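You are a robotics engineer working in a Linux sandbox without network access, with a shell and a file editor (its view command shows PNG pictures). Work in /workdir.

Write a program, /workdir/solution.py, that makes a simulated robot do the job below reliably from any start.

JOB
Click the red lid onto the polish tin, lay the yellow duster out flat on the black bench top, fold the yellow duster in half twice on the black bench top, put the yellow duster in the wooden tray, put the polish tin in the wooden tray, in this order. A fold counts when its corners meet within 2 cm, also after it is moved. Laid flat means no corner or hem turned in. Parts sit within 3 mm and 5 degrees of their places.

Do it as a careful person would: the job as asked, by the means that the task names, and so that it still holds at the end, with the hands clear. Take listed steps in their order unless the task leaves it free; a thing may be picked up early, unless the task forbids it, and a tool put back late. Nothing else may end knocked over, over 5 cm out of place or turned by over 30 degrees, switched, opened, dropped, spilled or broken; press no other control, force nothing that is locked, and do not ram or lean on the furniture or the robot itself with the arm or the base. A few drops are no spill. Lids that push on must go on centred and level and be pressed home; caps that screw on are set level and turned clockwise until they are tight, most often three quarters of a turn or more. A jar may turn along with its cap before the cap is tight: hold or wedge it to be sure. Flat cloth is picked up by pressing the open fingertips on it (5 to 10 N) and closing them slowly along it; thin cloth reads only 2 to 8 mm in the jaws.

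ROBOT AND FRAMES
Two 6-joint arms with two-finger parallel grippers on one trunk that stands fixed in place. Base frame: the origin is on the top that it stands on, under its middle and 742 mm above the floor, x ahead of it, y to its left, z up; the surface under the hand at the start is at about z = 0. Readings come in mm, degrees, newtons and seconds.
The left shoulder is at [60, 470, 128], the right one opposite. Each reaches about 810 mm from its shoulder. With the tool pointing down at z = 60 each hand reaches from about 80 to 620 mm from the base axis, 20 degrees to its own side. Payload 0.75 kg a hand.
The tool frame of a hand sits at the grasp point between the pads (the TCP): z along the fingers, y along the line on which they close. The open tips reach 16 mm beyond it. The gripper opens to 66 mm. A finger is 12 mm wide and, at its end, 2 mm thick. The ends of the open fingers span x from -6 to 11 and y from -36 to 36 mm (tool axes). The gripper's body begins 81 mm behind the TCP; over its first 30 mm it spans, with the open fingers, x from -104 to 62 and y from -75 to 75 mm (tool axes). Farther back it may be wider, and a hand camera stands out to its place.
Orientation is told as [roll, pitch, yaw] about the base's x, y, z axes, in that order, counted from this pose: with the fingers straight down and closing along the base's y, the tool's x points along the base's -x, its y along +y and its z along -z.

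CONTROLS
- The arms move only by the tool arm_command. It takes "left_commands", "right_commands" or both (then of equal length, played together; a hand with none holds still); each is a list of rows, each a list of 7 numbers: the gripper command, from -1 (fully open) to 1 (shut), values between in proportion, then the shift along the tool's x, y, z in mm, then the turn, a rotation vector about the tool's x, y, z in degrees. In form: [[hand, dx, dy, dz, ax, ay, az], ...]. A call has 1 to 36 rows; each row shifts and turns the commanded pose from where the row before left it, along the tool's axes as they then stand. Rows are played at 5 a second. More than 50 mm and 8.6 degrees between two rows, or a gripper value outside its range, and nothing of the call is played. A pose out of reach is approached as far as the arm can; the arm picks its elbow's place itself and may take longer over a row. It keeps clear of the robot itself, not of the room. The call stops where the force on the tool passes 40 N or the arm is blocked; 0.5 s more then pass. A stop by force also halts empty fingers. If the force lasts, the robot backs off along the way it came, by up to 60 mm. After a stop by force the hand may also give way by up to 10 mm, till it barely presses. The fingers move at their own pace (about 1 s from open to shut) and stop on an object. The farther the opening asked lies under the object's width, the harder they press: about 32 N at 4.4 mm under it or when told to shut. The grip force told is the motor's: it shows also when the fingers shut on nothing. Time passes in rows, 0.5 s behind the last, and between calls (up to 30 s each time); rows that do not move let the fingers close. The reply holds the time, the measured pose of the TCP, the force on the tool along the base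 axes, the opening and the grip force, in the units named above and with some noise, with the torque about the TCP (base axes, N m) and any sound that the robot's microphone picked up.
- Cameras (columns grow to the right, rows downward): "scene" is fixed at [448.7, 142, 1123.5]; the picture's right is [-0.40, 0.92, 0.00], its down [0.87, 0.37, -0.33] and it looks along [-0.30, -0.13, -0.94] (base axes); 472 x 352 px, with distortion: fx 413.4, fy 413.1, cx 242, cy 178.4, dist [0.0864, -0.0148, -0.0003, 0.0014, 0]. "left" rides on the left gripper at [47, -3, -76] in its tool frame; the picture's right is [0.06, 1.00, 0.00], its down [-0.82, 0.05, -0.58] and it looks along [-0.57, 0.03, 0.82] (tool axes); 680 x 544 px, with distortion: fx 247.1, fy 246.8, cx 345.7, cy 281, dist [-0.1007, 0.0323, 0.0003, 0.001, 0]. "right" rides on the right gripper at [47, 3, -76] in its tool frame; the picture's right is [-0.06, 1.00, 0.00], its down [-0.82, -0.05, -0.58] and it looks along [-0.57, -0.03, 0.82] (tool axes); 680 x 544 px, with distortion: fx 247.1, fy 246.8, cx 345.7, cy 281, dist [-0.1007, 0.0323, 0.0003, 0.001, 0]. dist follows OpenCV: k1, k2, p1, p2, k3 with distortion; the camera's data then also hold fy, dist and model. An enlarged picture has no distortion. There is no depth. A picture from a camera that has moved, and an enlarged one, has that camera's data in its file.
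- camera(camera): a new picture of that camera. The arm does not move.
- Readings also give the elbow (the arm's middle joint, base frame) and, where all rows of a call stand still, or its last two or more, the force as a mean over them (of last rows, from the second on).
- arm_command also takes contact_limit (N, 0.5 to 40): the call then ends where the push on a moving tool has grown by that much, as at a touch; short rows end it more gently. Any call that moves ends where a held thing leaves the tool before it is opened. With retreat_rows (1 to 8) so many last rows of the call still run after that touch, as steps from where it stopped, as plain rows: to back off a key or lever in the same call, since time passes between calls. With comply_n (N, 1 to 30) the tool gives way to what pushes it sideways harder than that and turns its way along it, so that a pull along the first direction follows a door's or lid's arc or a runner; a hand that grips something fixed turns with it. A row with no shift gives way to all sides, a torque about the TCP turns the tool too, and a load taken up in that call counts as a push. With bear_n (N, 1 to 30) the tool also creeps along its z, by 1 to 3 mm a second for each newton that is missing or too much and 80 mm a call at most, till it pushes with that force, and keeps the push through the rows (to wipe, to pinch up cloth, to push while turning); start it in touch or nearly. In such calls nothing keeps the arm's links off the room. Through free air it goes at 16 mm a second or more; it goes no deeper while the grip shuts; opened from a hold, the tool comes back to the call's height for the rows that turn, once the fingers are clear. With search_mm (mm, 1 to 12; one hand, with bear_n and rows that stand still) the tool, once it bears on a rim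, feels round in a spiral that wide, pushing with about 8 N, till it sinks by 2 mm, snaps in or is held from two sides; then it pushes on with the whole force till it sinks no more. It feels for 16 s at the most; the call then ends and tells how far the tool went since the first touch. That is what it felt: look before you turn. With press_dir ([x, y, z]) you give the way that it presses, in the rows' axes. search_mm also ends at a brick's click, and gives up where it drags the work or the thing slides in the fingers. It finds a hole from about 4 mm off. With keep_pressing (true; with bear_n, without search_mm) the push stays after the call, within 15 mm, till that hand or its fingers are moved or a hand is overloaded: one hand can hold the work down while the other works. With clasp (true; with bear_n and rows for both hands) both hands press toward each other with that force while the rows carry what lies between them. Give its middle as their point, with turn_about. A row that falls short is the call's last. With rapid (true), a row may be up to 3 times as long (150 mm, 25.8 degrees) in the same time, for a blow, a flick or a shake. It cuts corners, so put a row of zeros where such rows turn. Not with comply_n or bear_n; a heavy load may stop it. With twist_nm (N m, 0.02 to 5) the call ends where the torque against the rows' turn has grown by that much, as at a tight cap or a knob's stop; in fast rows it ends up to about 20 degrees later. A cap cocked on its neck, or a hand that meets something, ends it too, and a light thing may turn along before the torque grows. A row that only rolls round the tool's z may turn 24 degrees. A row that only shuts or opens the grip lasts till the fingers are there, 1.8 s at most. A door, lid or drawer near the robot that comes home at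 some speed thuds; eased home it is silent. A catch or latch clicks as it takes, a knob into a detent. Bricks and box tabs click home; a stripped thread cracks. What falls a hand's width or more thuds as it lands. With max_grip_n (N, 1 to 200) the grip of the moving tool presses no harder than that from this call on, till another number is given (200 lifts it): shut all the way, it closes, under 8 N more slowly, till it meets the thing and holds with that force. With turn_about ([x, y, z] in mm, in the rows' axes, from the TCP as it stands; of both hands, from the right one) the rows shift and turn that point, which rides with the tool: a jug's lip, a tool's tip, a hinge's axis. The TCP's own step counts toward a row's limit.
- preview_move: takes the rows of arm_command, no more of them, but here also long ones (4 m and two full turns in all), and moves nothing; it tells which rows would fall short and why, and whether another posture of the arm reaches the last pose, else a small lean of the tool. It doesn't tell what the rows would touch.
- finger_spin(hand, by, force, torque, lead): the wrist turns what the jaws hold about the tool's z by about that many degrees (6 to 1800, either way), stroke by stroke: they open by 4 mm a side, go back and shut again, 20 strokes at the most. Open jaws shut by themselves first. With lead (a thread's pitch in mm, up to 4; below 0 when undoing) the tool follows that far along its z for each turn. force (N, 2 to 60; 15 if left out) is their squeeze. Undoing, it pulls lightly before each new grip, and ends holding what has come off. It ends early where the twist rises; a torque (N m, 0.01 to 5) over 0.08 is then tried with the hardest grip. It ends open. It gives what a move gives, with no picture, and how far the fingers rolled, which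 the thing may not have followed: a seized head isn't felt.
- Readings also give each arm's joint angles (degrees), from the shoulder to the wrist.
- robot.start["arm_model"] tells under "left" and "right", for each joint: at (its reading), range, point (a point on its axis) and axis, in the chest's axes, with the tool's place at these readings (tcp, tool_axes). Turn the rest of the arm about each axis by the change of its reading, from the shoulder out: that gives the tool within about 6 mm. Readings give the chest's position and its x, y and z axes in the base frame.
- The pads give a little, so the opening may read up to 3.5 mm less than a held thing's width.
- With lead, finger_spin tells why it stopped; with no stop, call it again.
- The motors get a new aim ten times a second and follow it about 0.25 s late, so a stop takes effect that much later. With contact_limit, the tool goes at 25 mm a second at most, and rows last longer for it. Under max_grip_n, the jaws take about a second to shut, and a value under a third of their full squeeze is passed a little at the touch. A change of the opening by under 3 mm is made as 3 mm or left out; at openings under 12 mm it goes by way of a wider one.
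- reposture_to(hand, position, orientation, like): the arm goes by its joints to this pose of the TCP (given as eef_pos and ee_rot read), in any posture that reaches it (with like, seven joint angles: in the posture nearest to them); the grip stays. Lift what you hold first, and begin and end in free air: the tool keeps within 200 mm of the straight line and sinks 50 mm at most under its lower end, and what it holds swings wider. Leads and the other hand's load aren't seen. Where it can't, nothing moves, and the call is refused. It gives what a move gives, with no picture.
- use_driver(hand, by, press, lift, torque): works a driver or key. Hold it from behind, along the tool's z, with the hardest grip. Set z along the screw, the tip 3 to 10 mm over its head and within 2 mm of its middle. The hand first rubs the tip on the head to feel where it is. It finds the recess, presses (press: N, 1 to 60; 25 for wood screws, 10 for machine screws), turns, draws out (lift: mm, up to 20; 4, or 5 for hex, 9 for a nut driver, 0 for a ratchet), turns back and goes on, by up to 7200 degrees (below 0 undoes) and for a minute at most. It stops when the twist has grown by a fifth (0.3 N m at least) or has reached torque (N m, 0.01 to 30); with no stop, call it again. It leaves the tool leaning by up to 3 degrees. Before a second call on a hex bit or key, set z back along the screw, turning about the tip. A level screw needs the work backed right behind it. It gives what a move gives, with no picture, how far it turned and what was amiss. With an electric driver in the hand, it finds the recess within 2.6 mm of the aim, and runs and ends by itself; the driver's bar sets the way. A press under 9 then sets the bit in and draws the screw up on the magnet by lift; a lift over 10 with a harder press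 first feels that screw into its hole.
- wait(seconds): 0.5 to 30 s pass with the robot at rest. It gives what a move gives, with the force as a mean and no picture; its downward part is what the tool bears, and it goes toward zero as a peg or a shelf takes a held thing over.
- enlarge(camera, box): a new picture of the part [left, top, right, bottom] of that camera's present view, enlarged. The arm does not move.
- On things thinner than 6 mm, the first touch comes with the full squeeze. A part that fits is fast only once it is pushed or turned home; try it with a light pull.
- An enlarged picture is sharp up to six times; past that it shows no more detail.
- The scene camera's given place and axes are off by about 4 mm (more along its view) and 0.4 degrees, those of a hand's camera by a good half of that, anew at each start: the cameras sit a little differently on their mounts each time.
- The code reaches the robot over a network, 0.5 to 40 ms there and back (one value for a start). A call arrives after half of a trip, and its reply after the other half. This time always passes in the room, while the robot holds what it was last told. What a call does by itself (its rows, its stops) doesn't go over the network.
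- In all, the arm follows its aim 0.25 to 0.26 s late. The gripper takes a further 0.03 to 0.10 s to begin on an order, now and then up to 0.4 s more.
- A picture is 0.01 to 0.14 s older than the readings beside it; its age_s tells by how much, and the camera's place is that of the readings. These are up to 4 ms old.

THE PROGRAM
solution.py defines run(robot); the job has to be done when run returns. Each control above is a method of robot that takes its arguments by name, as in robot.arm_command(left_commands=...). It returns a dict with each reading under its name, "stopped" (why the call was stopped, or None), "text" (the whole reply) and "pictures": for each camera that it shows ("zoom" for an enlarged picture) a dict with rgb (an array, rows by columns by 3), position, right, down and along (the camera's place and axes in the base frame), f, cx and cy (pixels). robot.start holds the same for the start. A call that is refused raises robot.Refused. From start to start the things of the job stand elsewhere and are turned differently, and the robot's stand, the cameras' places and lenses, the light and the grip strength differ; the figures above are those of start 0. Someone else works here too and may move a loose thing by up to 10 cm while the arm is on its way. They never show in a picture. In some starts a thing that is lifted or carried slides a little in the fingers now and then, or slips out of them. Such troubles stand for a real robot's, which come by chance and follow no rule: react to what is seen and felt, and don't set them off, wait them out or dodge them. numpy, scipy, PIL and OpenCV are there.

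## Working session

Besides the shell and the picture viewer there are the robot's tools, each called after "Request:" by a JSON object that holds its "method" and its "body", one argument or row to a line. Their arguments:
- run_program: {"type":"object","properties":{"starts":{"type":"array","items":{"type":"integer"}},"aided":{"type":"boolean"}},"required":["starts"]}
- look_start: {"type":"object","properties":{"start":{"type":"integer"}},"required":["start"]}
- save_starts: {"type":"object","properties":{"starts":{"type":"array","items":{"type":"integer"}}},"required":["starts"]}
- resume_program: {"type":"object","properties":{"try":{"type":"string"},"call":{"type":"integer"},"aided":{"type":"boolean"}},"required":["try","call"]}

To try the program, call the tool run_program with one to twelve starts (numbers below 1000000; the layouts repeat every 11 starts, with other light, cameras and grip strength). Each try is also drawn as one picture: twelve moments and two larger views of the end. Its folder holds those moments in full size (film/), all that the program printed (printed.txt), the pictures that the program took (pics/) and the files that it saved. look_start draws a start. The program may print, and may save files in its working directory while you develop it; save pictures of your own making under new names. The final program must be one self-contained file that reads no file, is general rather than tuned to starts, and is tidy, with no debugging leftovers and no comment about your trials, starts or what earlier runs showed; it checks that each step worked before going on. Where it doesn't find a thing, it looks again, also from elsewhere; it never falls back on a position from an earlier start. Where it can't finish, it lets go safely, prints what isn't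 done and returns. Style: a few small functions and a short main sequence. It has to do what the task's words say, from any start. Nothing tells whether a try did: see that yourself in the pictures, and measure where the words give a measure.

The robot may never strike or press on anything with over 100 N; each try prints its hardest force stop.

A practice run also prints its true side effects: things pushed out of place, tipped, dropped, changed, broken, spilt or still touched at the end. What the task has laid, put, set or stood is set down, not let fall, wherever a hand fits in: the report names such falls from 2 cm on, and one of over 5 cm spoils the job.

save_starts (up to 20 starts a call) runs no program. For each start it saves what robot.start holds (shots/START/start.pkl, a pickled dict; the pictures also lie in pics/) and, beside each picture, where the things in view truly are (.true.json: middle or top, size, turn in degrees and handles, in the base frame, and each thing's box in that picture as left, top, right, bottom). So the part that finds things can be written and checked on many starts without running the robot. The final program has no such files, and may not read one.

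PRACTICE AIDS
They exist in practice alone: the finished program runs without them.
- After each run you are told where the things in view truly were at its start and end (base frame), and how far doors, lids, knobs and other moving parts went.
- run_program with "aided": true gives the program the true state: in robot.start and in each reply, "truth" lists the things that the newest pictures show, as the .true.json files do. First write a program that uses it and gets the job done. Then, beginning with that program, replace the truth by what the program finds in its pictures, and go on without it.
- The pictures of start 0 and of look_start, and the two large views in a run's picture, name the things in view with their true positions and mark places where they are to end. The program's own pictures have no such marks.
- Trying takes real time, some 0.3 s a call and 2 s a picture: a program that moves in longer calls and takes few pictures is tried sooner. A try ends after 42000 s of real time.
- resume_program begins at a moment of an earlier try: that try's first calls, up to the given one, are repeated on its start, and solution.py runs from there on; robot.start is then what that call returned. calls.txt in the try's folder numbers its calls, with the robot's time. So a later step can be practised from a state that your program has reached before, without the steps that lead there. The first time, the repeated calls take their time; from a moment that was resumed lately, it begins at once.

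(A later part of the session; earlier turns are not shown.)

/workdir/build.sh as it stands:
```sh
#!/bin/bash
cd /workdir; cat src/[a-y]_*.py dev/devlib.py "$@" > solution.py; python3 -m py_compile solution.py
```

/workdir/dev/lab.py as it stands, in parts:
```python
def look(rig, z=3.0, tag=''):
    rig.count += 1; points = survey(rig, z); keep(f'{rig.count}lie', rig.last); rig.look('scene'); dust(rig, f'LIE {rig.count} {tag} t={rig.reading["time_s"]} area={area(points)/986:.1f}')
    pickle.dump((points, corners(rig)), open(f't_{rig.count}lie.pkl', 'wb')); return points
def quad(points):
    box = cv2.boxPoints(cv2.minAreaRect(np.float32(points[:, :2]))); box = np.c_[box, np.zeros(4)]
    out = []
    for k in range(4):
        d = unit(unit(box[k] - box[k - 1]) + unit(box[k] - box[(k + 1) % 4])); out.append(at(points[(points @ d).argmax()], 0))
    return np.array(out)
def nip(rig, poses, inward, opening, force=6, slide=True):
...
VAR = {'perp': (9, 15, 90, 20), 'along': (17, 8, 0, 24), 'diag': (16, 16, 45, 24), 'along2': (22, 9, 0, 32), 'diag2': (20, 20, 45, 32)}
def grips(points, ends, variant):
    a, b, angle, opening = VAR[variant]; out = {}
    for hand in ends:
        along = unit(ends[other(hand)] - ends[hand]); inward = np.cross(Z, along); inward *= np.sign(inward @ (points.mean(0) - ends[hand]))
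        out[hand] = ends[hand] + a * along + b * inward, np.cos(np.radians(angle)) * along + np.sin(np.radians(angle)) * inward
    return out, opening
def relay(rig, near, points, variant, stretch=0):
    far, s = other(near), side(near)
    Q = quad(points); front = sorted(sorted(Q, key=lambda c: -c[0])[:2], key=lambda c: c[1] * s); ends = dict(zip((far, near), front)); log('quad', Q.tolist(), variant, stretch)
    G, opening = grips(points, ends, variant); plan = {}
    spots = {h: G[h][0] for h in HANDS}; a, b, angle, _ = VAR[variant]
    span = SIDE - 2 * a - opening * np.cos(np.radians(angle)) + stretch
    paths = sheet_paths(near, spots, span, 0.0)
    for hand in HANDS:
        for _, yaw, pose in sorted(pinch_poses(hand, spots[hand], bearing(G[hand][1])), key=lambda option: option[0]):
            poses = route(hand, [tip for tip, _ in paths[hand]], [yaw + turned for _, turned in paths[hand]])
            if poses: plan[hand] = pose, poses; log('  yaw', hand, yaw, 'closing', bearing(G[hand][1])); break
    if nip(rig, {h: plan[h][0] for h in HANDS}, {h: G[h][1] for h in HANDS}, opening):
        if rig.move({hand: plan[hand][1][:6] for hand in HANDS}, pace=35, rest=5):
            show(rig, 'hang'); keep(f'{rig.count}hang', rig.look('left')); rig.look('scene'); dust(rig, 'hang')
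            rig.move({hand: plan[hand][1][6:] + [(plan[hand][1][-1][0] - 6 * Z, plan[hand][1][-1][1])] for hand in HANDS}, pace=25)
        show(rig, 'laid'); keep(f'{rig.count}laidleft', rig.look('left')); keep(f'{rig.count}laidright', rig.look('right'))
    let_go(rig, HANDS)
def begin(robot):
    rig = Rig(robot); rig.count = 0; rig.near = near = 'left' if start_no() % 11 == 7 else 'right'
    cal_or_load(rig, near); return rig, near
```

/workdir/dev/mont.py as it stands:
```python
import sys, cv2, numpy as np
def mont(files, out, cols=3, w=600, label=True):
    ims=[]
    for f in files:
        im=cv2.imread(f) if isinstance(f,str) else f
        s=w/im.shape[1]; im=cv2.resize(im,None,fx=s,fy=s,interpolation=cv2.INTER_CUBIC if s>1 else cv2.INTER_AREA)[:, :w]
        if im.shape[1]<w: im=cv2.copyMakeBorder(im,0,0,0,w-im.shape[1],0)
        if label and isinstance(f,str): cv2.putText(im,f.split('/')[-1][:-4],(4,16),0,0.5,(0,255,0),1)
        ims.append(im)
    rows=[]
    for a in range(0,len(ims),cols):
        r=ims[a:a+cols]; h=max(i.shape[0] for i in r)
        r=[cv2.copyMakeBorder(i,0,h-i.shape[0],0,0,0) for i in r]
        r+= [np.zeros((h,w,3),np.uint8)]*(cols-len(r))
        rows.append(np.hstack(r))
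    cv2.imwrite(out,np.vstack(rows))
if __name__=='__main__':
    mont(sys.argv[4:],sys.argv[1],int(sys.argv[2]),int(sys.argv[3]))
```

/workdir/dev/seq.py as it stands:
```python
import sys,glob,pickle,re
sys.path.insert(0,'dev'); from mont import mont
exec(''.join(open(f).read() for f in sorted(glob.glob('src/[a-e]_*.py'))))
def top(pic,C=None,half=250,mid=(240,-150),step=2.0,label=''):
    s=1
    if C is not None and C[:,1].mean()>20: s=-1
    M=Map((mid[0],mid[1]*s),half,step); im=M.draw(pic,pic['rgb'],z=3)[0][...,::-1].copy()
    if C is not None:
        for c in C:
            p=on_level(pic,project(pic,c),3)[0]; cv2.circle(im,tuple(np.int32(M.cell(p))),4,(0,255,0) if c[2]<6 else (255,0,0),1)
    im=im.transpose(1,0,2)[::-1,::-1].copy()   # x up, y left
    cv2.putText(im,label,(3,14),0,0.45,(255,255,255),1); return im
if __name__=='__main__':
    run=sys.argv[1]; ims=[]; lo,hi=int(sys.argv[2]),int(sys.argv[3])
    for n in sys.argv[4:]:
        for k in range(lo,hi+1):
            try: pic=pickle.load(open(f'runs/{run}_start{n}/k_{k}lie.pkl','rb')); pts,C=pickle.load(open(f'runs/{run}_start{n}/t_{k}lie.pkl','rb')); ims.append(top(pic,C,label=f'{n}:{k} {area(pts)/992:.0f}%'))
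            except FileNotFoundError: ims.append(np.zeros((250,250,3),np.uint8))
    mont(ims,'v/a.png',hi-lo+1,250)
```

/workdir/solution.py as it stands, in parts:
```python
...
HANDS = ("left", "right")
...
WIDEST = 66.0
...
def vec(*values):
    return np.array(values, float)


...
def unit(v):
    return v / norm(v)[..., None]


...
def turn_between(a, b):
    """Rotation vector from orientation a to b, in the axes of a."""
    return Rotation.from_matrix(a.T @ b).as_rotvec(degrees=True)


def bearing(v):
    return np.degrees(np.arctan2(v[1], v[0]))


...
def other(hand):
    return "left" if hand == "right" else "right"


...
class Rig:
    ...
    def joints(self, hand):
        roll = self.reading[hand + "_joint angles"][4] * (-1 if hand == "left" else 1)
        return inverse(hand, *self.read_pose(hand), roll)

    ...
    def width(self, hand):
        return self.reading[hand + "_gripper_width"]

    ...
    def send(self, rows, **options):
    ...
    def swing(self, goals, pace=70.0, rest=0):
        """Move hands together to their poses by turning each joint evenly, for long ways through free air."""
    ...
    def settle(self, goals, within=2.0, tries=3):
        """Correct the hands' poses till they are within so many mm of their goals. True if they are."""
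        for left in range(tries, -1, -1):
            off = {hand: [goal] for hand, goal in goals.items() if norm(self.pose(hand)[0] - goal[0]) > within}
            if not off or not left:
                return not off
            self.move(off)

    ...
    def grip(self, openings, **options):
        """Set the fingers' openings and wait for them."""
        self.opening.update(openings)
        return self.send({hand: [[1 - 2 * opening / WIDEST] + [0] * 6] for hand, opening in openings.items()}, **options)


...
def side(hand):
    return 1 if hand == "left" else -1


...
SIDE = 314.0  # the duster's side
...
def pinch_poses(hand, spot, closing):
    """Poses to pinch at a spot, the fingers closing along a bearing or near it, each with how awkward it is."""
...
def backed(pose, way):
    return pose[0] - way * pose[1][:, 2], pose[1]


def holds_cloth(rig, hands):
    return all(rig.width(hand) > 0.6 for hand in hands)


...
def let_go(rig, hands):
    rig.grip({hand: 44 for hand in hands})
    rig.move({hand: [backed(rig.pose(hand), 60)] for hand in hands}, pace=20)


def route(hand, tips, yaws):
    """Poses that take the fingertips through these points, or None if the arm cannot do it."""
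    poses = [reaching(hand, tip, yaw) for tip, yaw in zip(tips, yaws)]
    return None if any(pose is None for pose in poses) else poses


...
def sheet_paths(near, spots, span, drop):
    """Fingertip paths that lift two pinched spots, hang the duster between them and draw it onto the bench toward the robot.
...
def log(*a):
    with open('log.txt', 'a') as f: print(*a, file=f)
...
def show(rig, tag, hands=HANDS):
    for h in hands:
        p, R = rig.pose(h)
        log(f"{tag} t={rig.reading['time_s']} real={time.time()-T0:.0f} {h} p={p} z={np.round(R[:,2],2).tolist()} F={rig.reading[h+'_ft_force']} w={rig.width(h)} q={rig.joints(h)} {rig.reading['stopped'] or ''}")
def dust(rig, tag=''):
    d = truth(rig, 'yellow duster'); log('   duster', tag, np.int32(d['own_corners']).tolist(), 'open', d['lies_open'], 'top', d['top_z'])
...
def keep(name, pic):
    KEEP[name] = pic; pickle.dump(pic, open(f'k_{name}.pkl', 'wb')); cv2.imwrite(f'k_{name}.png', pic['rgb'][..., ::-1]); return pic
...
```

```bash
cd /workdir && python3 dev/seq.py 012 1 7 6 && cp v/a.png v/b.png && python3 dev/seq.py 013 1 7 12 && python3 dev/mont.py v/a.png 1 1750 v/b.png v/a.png; cat runs/012_start6/log.txt runs/013_start12/log.txt | grep -v "^quad\|yaw" | cut -c1-200
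```

```text
   duster LIE 1  t=291.6 area=98.1 [[403, 7, 1], [90, 22, 1], [82, -293, 16], [383, -308, 1]] open 0.99 top 16.0
   pinched left [ 0.3 -0.9  8. ] -> [  4.2 -11.7   2.4] 0.0 [-1.6, 3.6, 6.9] None 301.5
   pinched right [ 2.2 -0.4  5.3] -> [4.4 8.5 1.3] 9.8 [-4.1, -4.5, 9.6] None 303.8
   lifted [0.0, 2.1]
   duster LIE 2 along t=312.0 area=96.2 [[408, 0, 1], [95, 16, 1], [91, -300, 16], [383, -305, 1]] open 0.97 top 16.0
   pinched left [ 1.2 -2.8  9.3] -> [-5.  -9.3  3.4] 0.0 [1.6, -0.9, 1.2] None 321.4
   pinched right [-0.7 -1.   1.2] -> [-2.3  3.9  1. ] 2.2 [4.0, -0.9, 9.2] None 323.2
   lifted [0.0, 2.2]
   duster LIE 3 diag t=332.3 area=97.2 [[409, -2, 1], [95, 16, 1], [89, -300, 16], [380, -311, 1]] open 0.97 top 16.0
   pinched left [-0.6  0.4  2.5] -> [-3.2  1.5  2.4] 1.9 [8.0, -10.3, 6.9] None 343.0
   pinched right [ 0.8 -0.3  3.4] -> [-4.6  1.4  1. ] 0.0 [5.8, 2.8, 7.6] None 344.8
   lifted [0.0, 0.0]
   duster LIE 4 perp t=354.2 area=97.6 [[407, 1, 1], [98, 17, 1], [89, -299, 16], [389, -312, 1]] open 0.98 top 16.0
   pinched left [-0.6 -0.1  4.5] -> [  5.2 -10.1   3. ] 0.0 [-7.8, 13.1, 7.1] None 363.9
   pinched right [-1.5 -0.8  1.6] -> [1.  6.  1.1] 10.3 [-3.9, -3.9, 7.3] None 366.1
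   lifted [0.0, 2.9]
   duster LIE 5 along t=375.1 area=97.0 [[412, -2, 1], [100, 16, 1], [91, -301, 16], [386, -310, 1]] open 0.97 top 16.0
   pinched left [0.9 0.3 2.8] -> [-1.7 -4.2  2.6] 0.0 [-7.2, 11.7, 7.6] None 384.0
   pinched right [ 0.1 -0.3  1.3] -> [-2.7  5.7  1.1] 2.7 [2.2, -1.3, 8.7] None 385.8
   lifted [0.0, 2.7]
   duster LIE 6 diag t=395.1 area=96.4 [[417, -7, -1], [110, 22, 1], [92, -293, 16], [382, -312, 1]] open 0.97 top 16.0
   pinched left [-1.   0.2  6. ] -> [-5.8 -0.9  3.2] 1.3 [8.5, -9.7, 7.9] None 404.7
   pinched right [-0.1  0.1  1.6] -> [-3.1  1.2  1.2] 10.7 [3.8, 0.9, 6.0] None 406.5
   lifted [1.1, 1.5]
hang t=411.8 real=2116 left p=[461.8  17.2 330.4] z=[0.43, -0.5, -0.75] F=[-8.5, 9.2, -8.4] w=1.1 q=[-47.8  28.7  38.2  -2.   71.5  42.5] 
hang t=411.8 real=2116 right p=[ 469.5 -288.   334.9] z=[0.09, 0.05, -0.99] F=[-10.4, -4.0, -8.1] w=1.5 q=[ 22.2  22.6  36.8   3.9 115.  -64.5] 
   duster hang [[486, -294, 55], [347, -181, 1], [538, -302, 53], [460, -276, 300]] open 0.25 top 329.0
laid t=417.4 real=2173 left p=[102.2   6.   21.2] z=[0.01, -0.0, -1.0] F=[0.4, -1.2, 2.4] w=1.1 q=[-84.7  29.   88.8  -0.5  61.6   5.4] 
laid t=417.4 real=2173 right p=[ 104.7 -288.8   21.5] z=[0.02, -0.01, -1.0] F=[1.8, 0.7, 2.9] w=1.5 q=[ 75.6 -16.9 151.2   1.7  46.2 -10.5] 
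   duster LIE 7 perp t=424.3 area=29.4 [[357, -286, 1], [292, -185, 1], [365, -239, 27], [135, -271, 12]] open 0.3 top 34.0
   duster LIE 1  t=247.8 area=96.0 [[400, 13, 1], [392, -296, 1], [91, -290, 16], [104, 21, 17]] open 0.97 top 17.0
   pinched left [-0.9  1.3  4.3] -> [  2.6 -11.4   4. ] 0.0 [-6.0, 12.0, 7.8] None 257.4
   pinched right [1.  0.6 5.4] -> [3.4 9.5 2. ] 9.6 [-2.8, -4.5, 9.1] None 259.2
   lifted [0.0, 9.6]
   duster LIE 2 along t=267.9 area=95.0 [[401, 9, 1], [392, -293, 1], [97, -296, 17], [107, 20, 17]] open 0.95 top 17.0
   pinched left [-0.   0.1  4.3] -> [-4.1 -4.3  4. ] 0.0 [-3.9, 8.3, 6.0] None 277.6
   pinched right [-0.2 -0.8  3.6] -> [-3.2  8.   1.8] 1.6 [4.7, 1.5, 6.7] None 279.4
   lifted [0.0, 1.6]
   duster LIE 3 diag t=287.6 area=95.4 [[400, 12, 1], [397, -292, 1], [101, -294, 17], [109, 20, 17]] open 0.96 top 17.0
   pinched left [ 0.  -3.1  6.5] -> [-1.5 -2.7  4.3] 0.0 [3.3, -4.7, 7.1] None 297.0
   pinched right [-0.5  1.3  1.6] -> [-4.2  0.1  1.7] 0.6 [5.4, 2.0, 6.3] None 298.8
   lifted [0.0, 0.8]
   duster LIE 4 perp t=306.9 area=95.9 [[404, 16, 1], [399, -291, 1], [100, -292, 17], [113, 23, 17]] open 0.97 top 17.0
   pinched left [ 0.6 -1.7  4.9] -> [  6.6 -11.3   4.1] 1.6 [-6.9, 12.1, 6.9] None 316.6
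   pinched right [ 0.5 -0.2  2.1] -> [1.8 8.1 1.8] 9.4 [-2.3, -3.3, 6.5] None 318.4
   lifted [1.6, 2.0]
hang t=323.9 real=1891 left p=[458.5  -5.3 323.1] z=[0.46, -0.55, -0.7] F=[0.7, -1.2, 3.2] w=1.6 q=[-51.6  27.2  45.    4.3  60.6 -45.1] 
hang t=323.9 real=1891 right p=[ 465.2 -267.6  338.9] z=[0.13, 0.07, -0.99] F=[-2.5, -0.2, -1.9] w=2.0 q=[ 25.1  23.6  34.4   4.2 114.5  24.3] 
   duster hang [[483, -13, 301], [464, -271, 302], [446, -309, 53], [426, 4, 30]] open 0.17 top 328.0
laid t=329.5 real=1938 left p=[102.  -11.3  22.2] z=[0.01, 0.0, -1.0] F=[0.7, -1.4, 4.0] w=1.6 q=[-87.   32.7  82.9   5.   62.7 -81.2] 
laid t=329.5 real=1938 right p=[ 106.9 -267.1   22.3] z=[0.02, 0.01, -1.0] F=[2.0, 0.5, 2.8] w=2.0 q=[ 75.4 -12.1 146.8   2.3  45.4  75.4] 
   duster LIE 5 along t=336.5 area=79.3 [[113, -5, 11], [122, -292, 3], [321, -286, 1], [303, 29, 1]] open 0.8 top 16.0
   pinched left [-0.6 -1.9  6.3] -> [ 1.5 -9.7  4.7] 2.0 [1.3, 1.1, 8.3] None 346.7
   pinched right [-1.3 -0.8  2.5] -> [-5.1  6.4  2.3] 0.0 [2.8, 0.1, 8.1] None 348.5
   lifted [2.0, 0.0]
   duster LIE 6 diag t=356.9 area=78.4 [[120, 9, 9], [130, -285, 3], [318, -276, 1], [295, 9, 1]] open 0.8 top 20.0
   pinched left [-0.2  0.3  5.3] -> [-4.1 -1.3  5.3] 0.0 [4.5, -6.5, 7.7] None 366.8
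   pinched right [0.1 0.3 2.3] -> [-2.5 -2.   2.4] 0.0 [4.5, 0.5, 9.5] None 368.6
   lifted [0.0, 0.0]
   duster LIE 7 perp t=377.5 area=75.2 [[131, 21, 8], [130, -277, 3], [316, -278, 1], [292, 14, 1]] open 0.75 top 18.0
```

View /workdir/v/a.png

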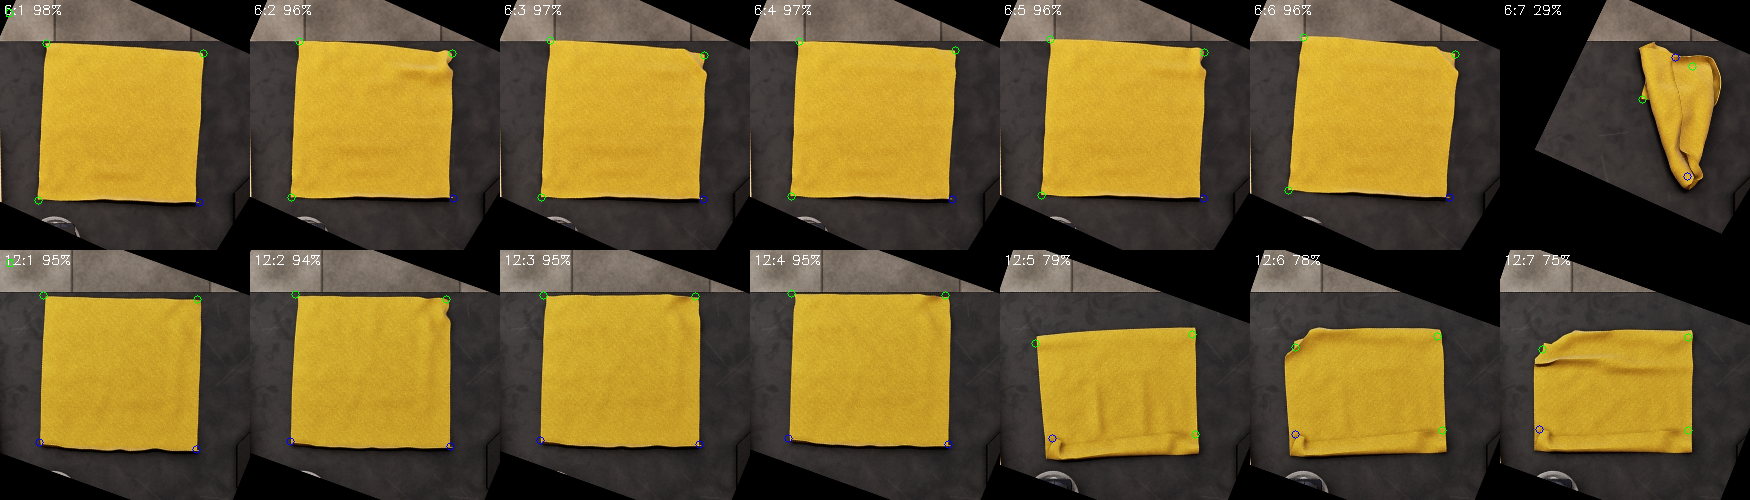

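```bash
cd /workdir && python3 - <<'E'
import sys,cv2; sys.path.insert(0,'dev'); from mont import mont
ims=[]
for r,ks in (('012_start6',(1,2,3,6)),('013_start12',(1,4))):
  for k in ks:
    for n in (f'{k}overleft',f'{k}shutleft',f'{k}overright',f'{k}shutright'):
        im=cv2.imread(f'runs/{r}/k_{n}.png')[170:340,230:470].copy(); cv2.putText(im,n,(3,12),0,0.4,(0,255,0),1); ims.append(im)
mont(ims,'v/a.png',4,420)
E
```

```text
(no output)
```

View /workdir/v/a.png

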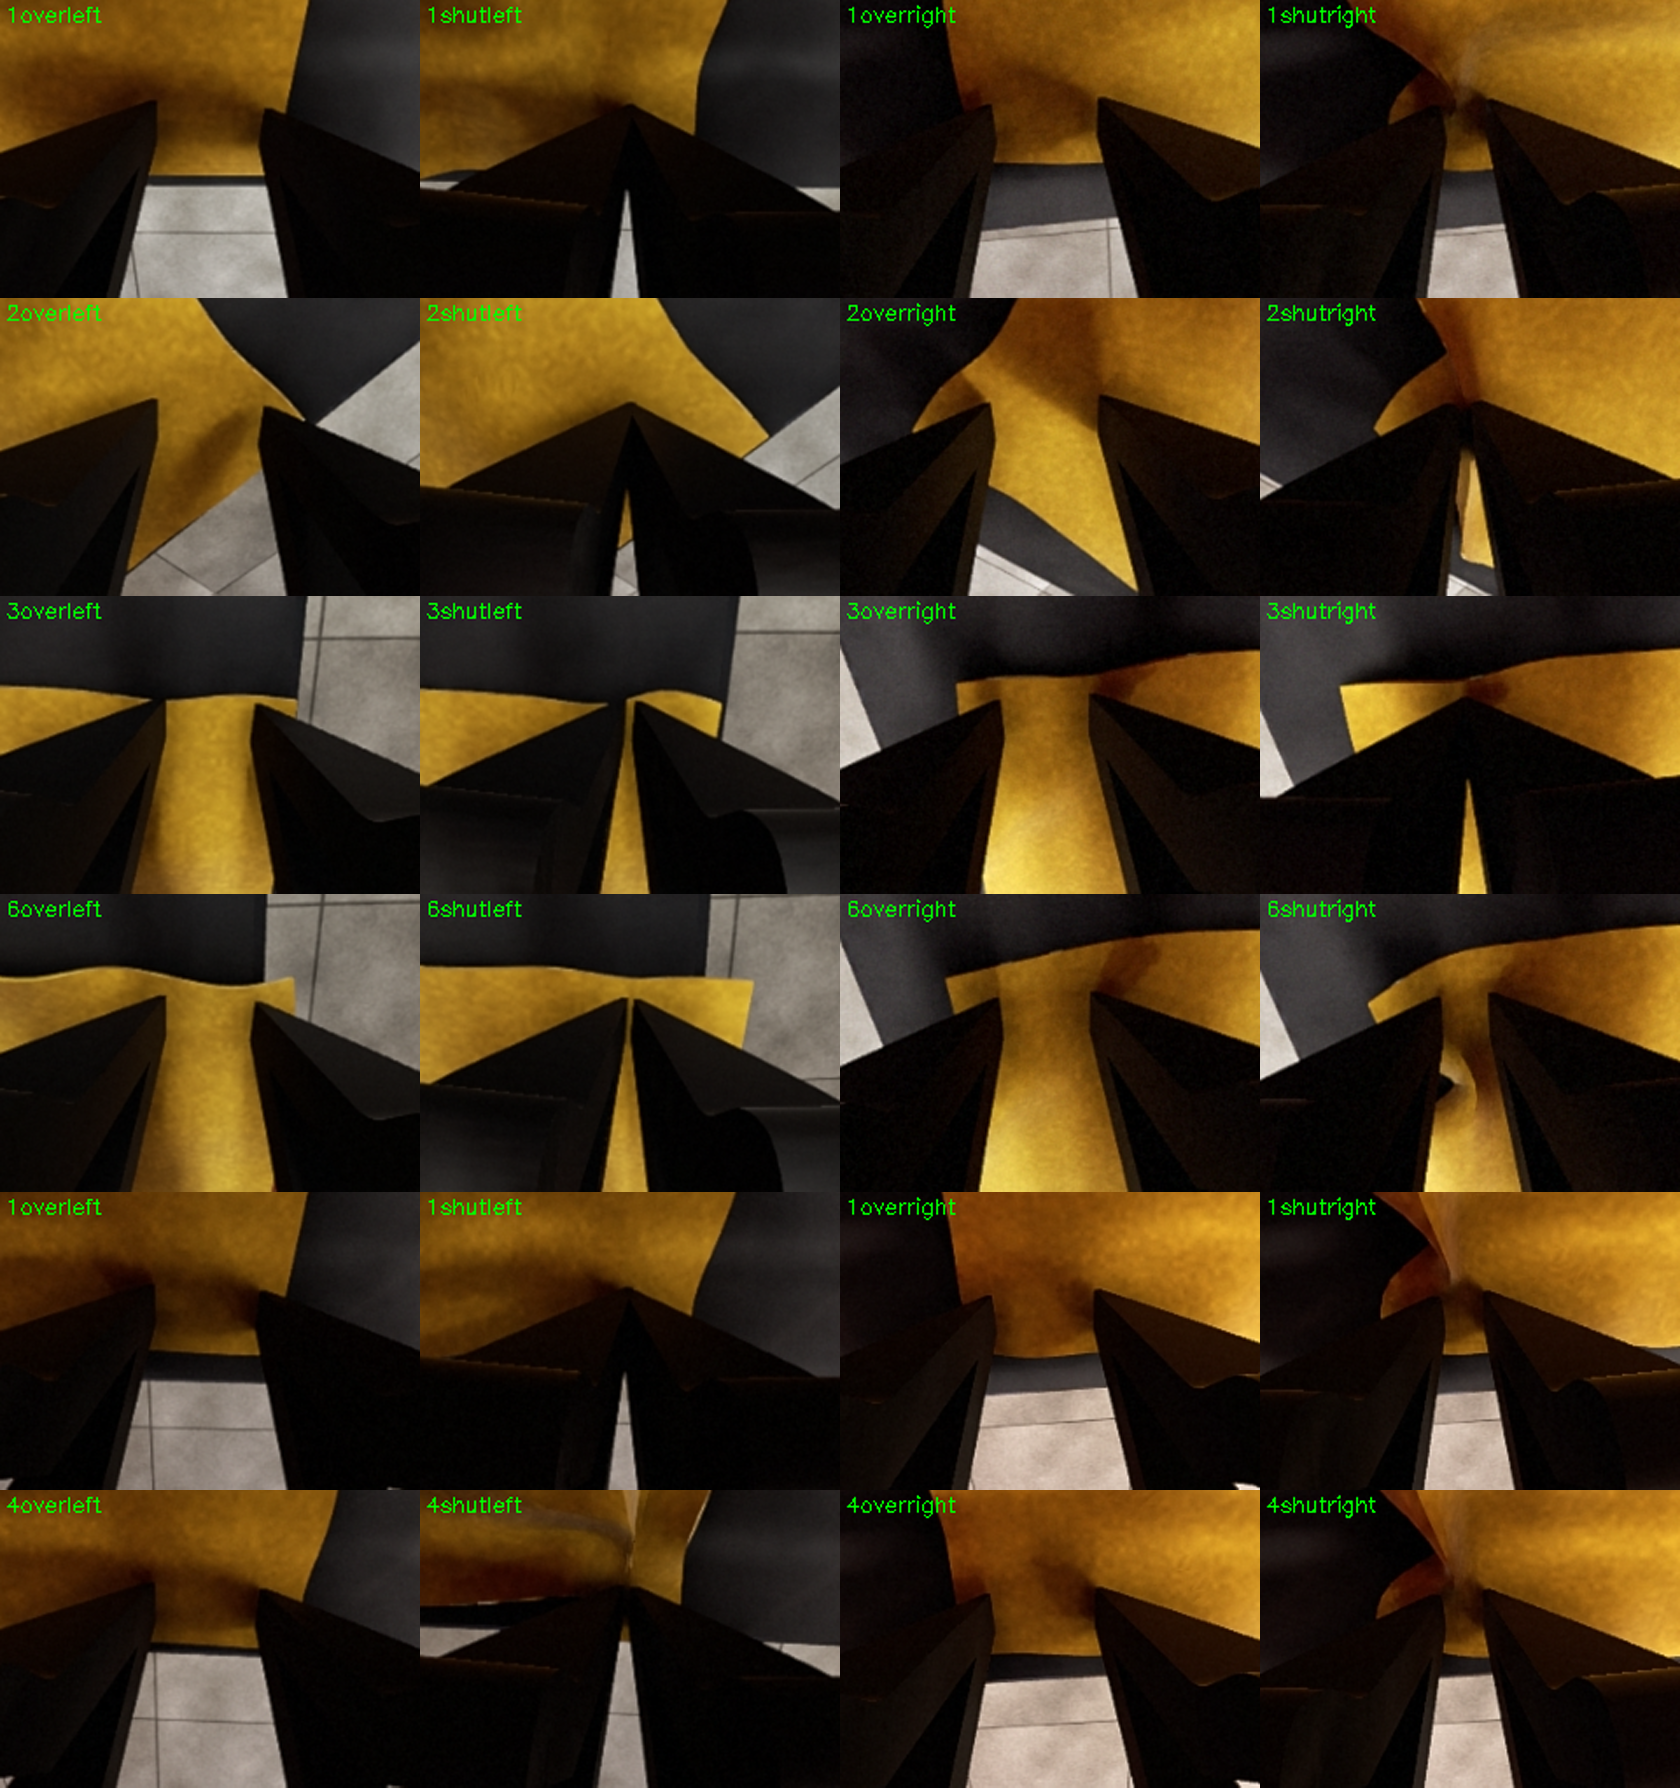

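```bash
cd /workdir && python3 - <<'E'
s=open('dev/lab.py').read()
a=s.index("def nip"); b=s.index("def grips")
s=s[:a]+'''def nip(rig, poses, inward, opening, force=8):
    rig.swing({hand: (*backed(pose, 90), opening) for hand, pose in poses.items()})
    rig.move({hand: [backed(pose, 40), backed(pose, 12)] for hand, pose in poses.items()}, pace=20, ease=True)
    rig.settle({hand: backed(pose, 11) for hand, pose in poses.items()}, 2.0)
    rig.move({hand: [backed(pose, 3)] for hand, pose in poses.items()}, pace=8)
    for hand, pose in poses.items():
        g = lambda o: 1 - 2 * o / WIDEST
        rows = [[g(o), 0, 0, 0, 0, 0, 0] for o in (opening, opening, opening, *np.arange(opening - 6, 11, -6), 0)]
        a = rig.pose(hand)[0] - pose[0]
        rig.send({hand: rows}, bear_n=force, press_dir=[float(v) for v in -pose[1][2]]); rig.command[hand], rig.opening[hand] = rig.joints(hand), 0
        log('   pinched', hand, a, '->', rig.pose(hand)[0] - pose[0], 'turn', turn_between(pose[1], rig.pose(hand)[1]), rig.width(hand), rig.reading[hand + '_ft_force'], rig.reading['stopped'], rig.reading['time_s'])
        keep(f'{rig.count}shut{hand}', rig.look(hand))
    rig.move({hand: [(rig.pose(hand)[0] + 20 * Z, pose[1])] for hand, pose in poses.items()}, pace=10, rest=1); log('   lifted', [rig.width(hand) for hand in poses])
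    return holds_cloth(rig, poses)
VAR = {'perp': (9, 15, 90, 36), 'along': (17, 8, 0, 24), 'diag': (16, 16, 45, 36), 'diag2': (13, 13, 45, 36), 'diag3': (19, 19, 45, 44)}
def shots(rig, tag):
    for h in HANDS: keep(f'{rig.count}{tag}{h}', rig.look(h))
    rig.look('scene'); dust(rig, tag)
def release(rig, outward_ways, mode):
    hands = list(outward_ways); shots(rig, 'laid')
    rig.grip({hand: 50 for hand in hands}); shots(rig, 'open')
    if mode == 1:
        rig.move({hand: [(p + 48 * outward_ways[hand], R)] for hand in hands for p, R in [rig.pose(hand)]}, pace=12); show(rig, 'swept', hands); shots(rig, 'swept')
    rig.move({hand: [backed(rig.pose(hand), 60)] for hand in hands}, pace=20)
'''+s[b:]
a=s.index("def relay"); b=s.index("def begin")
s=s[:a]+'''def relay(rig, near, points, variant, mode, stretch=0):
    far, s = other(near), side(near)
    Q = quad(points); front = sorted(sorted(Q, key=lambda c: -c[0])[:2], key=lambda c: c[1] * s); ends = dict(zip((far, near), front)); log('quad', np.int32(Q).tolist(), variant, mode, stretch)
    G, opening = grips(points, ends, variant); plan = {}
    spots = {h: G[h][0] for h in HANDS}; a, b, angle, _ = VAR[variant]
    span = SIDE - 2 * (a + 2.5) - 0.5 * opening * np.cos(np.radians(angle)) + stretch
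    paths = sheet_paths(near, spots, span, 0.0)
    for hand, sign in ((near, 1), (far, -1)):
        tw = paths[hand][-1][1]
        paths[hand] = paths[hand][:5] + [(vec(x, s * (145 + sign * span / 2), z), tw) for x, z in [(485, 300), (430, 280), (375, 260), *np.linspace((375, 260), (112, 22), 7)[1:], (100, 6)]]
    for hand in HANDS:
        for _, yaw, pose in sorted(pinch_poses(hand, spots[hand], bearing(G[hand][1])), key=lambda option: option[0]):
            poses = route(hand, [tip for tip, _ in paths[hand]], [yaw + turned for _, turned in paths[hand]])
            if poses: plan[hand] = pose, poses; log('  yaw', hand, yaw, 'closing', bearing(G[hand][1])); break
    if nip(rig, {h: plan[h][0] for h in HANDS}, {h: G[h][1] for h in HANDS}, opening):
        if rig.move({hand: plan[hand][1][:6] for hand in HANDS}, pace=35, rest=3):
            show(rig, 'hang'); keep(f'{rig.count}hang', rig.look('scene')); dust(rig, 'hang')
            rig.move({hand: plan[hand][1][6:] for hand in HANDS}, pace=25)
        rig.settle({hand: plan[hand][1][-1] for hand in HANDS}, 2.5, 1)
        show(rig, 'laid'); release(rig, {near: unit(vec(-1, s, 0)), far: unit(vec(-1, -s, 0))}, mode)
    else: let_go(rig, HANDS)
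'''+s[b:]
open('dev/lab.py','w').write(s)
E
cat > dev/e9.py <<'E'
def run(robot):
    rig, near = begin(robot)
    points = look(rig)
    for variant, mode in (('diag', 0), ('diag', 0), ('diag2', 0), ('diag3', 0)):
        relay(rig, near, points, variant, mode); points = look(rig, tag=variant)
E
./build.sh dev/lab.py dev/e9.py && cat > /tmp/chk.py <<'E'
import pickle,runpy,os
os.chdir('/tmp')
S=runpy.run_path('/workdir/solution.py'); G=S['run'].__globals__
pts,C=pickle.load(open('/workdir/runs/011_start6/t_8lie.pkl','rb'))
class R:
    count=0
    def move(s,*a,**k): return False
G['nip']=lambda rig,poses,inward,opening: print({h:(p[0],p[1][:,1],p[1][:,2]) for h,p in poses.items()},inward)
G['let_go']=lambda *a:0; G['log']=print
for v in ('diag','diag3'): G['relay'](R(),'right',pts,v,0)
E
python3 /tmp/chk.py
```

```text
quad [[84, -292, 0], [382, -302, 0], [397, 6, 0], [90, 22, 0]] diag 0 0
  yaw left -47.77913052833577 closing -137.77913052833577
  yaw right 42.22086947166423 closing 132.22086947166423
{'left': (array([381. ,  -9.1,  16. ]), array([0.7, 0.7, 0. ]), array([ 0.,  0., -1.])), 'right': (array([ 367.6, -285.9,   16. ]), array([-0.7,  0.7,  0. ]), array([ 0.,  0., -1.]))} {'left': array([-0.7, -0.7,  0. ]), 'right': array([-0.7,  0.7,  0. ])}
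quad [[84, -292, 0], [382, -302, 0], [397, 6, 0], [90, 22, 0]] diag3 0 0
  yaw left -47.77913052833577 closing -137.77913052833577
  yaw right 42.22086947166423 closing 132.22086947166423
{'left': (array([377.9, -11.9,  16. ]), array([0.7, 0.7, 0. ]), array([ 0.,  0., -1.])), 'right': (array([ 364.7, -282.7,   16. ]), array([-0.7,  0.7,  0. ]), array([ 0.,  0., -1.]))} {'left': array([-0.7, -0.7,  0. ]), 'right': array([-0.7,  0.7,  0. ])}
```

Request:
{"method": "resume_program", "body": {
  "try": "011_start6",
  "call": 235,
  "aided": true
}}

```text
start 6: the program ran to its end; ended at 433 s after 84 calls; force stops 0; side effects: none; picture: runs/014_start6/film.png
truly, at the start (base frame, mm): polish tin middle [251.0, -212.0, 18.0], turned 168.0 degrees; polish tin lid middle [300.0, -333.0, 7.0], turned -88.0 degrees; yellow duster middle [-196.0, -110.0, 25.0], its own corners [[-164.0, -148.0, 1.0], [-145.0, -19.0, 2.0], [-147.0, -116.0, 59.0], [-212.0, -218.0, 7.0]], 18% lying open; black bench top top [90.0, -100.0, 0.0], turned 90.0 degrees; wooden tray top [73.0, 220.0, 6.0], turned 91.0 degrees
truly, at the end (base frame, mm): polish tin middle [303.0, -550.0, 18.0], turned 94.0 degrees; polish tin lid middle [303.0, -550.0, 33.0], turned -140.0 degrees; yellow duster middle [177.0, -140.0, 3.0], its own corners [[156.0, 11.0, 3.0], [302.0, 23.0, 2.0], [314.0, -295.0, 1.0], [126.0, -282.0, 3.0]], 74% lying open; black bench top top [90.0, -100.0, 0.0], turned 90.0 degrees; wooden tray top [73.0, 220.0, 6.0], turned 91.0 degrees; wooden tray middle [73.0, 220.0, 14.0], turned 91.0 degrees
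```

```bash
cd /workdir; python3 dev/seq.py 014 1 5 6; cat runs/014_start6/log.txt | cut -c1-200
```

```text
   duster LIE 1  t=291.5 area=98.2 [[403, 7, 1], [90, 22, 1], [82, -293, 16], [383, -308, 1]] open 0.99 top 16.0
quad [[85, -293, 0], [382, -302, 0], [397, 6, 0], [90, 22, 0]] diag 0 0
  yaw left -47.77913052833577 closing -137.77913052833577
  yaw right 42.22086947166423 closing 132.22086947166423
   pinched left [ 0.2 -2.7 12.1] -> [ 5.8 -2.8  2.8] turn [ 0.4 -1.9 -0.2] 0.0 [-5.0, 7.7, 10.5] None 308.9
   pinched right [-1.3  0.2  3.8] -> [-1.9  5.6  0.8] turn [-0.1 -0.8 -0.5] 2.9 [-1.2, 0.4, 10.2] None 316.6
   lifted [0.0, 2.7]
   duster LIE 2 diag t=326.1 area=96.4 [[412, 5, 0], [108, 24, 1], [100, -291, 16], [394, -303, 1]] open 0.98 top 16.0
quad [[102, -293, 0], [393, -299, 0], [407, 4, 0], [109, 24, 0]] diag 0 0
  yaw left -47.639175970442466 closing -137.63917597044247
  yaw right 42.360824029557534 closing 132.36082402955753
   pinched left [ 1.1 -0.8  7.8] -> [ 3.5 -6.4  2.5] turn [ 0.2 -2.8  0.1] 2.9 [3.7, -3.8, 10.2] None 341.1
   pinched right [-0.8 -0.1  1. ] -> [0.  1.8 1.1] turn [ 0.  -0.4 -0.1] 3.1 [-2.1, -0.1, 9.8] None 348.8
   lifted [0.0, 2.7]
   duster LIE 3 diag t=357.4 area=95.3 [[419, -7, -14], [119, 21, 1], [104, -294, 16], [392, -309, 1]] open 0.97 top 16.0
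quad [[108, -295, 0], [392, -305, 0], [410, -4, 0], [118, 21, 0]] diag2 0 0
  yaw left -48.47348127939023 closing -138.47348127939023
  yaw right 41.52651872060977 closing 131.52651872060977
   pinched left [0.  0.3 2.4] -> [-1.3 -4.6  2.6] turn [ 0.4 -1.4  0.6] 3.6 [-0.2, 0.0, 9.4] None 372.5
   pinched right [-1.   0.7  1. ] -> [1.  1.7 0.8] turn [-0.1 -0.6  0.1] 2.9 [-0.9, 0.6, 9.2] None 380.2
   lifted [0.0, 2.5]
   duster LIE 4 diag2 t=389.4 area=91.8 [[426, -19, -29], [140, 30, 1], [109, -284, 16], [391, -309, 1]] open 0.95 top 16.0
quad [[112, -285, 0], [380, -312, 0], [413, -11, 0], [139, 30, 0]] diag3 0 0
  yaw left -51.15723452130155 closing -141.15723452130155
  yaw right 38.84276547869845 closing 128.84276547869845
   pinched left [-0.2  0.2  5.4] -> [-1.  -5.1  2.8] turn [ 0.2 -1.5  0.4] 2.4 [4.5, -6.7, 9.8] None 405.6
   pinched right [ 0.  -2.3  1.1] -> [1.6 1.5 0.8] turn [ 0.1 -0.6  0.3] 4.8 [1.0, 3.2, 11.0] None 413.1
   lifted [2.2, 2.5]
hang t=418.4 real=855 left p=[478.8  -9.2 302.4] z=[0.46, -0.53, -0.71] F=[-1.6, 1.9, 0.5] w=2.2 q=[-48.4  32.3  39.4  -1.3  63.6  -3.5] 
hang t=418.4 real=855 right p=[ 486.1 -277.   317.5] z=[0.09, 0.04, -1.0] F=[-10.6, -4.4, -8.4] w=2.5 q=[ 22.8  26.8  33.4   3.5 114.4 -18.6] 
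   duster hang [[504, -2, 253], [440, 7, 52], [426, -305, 65], [501, -272, 294]] open 0.28 top 321.0
laid t=424.6 real=924 left p=[104.4 -18.6  19.2] z=[0.01, -0.0, -1.0] F=[2.4, -7.2, 6.4] w=2.2 q=[-84.5  33.6  81.2  -0.8  64.8 -40.3] 
laid t=424.6 real=924 right p=[  99.5 -274.    17.9] z=[0.0, -0.01, -1.0] F=[1.5, 1.7, -2.3] w=2.5 q=[ 77.2 -13.1 148.8   2.8  45.4  35.4] 
   duster laid [[138, 11, 3], [309, 22, 2], [314, -296, 1], [114, -272, 2]] open 0.73 top 22.0
   duster open [[155, 10, 4], [302, 23, 2], [314, -295, 1], [127, -284, 3]] open 0.74 top 24.0
   duster LIE 5 diag3 t=432.7 area=72.8 [[156, 11, 3], [302, 23, 2], [314, -295, 1], [126, -282, 3]] open 0.74 top 24.0
```

```bash
cd /workdir; python3 dev/mont.py v/b.png 3 560 runs/014_start6/k_4hang.png runs/014_start6/k_4laidleft.png runs/014_start6/k_4laidright.png runs/014_start6/k_5lie.png runs/014_start6/k_4openleft.png runs/014_start6/k_4openright.png; ls runs/014_start6/film
```

```text
00_291s.png
01_292s.png
02_309s.png
03_326s.png
04_326s.png
05_357s.png
06_380s.png
07_389s.png
08_418s.png
09_425s.png
10_433s.png
11_433s.png
```

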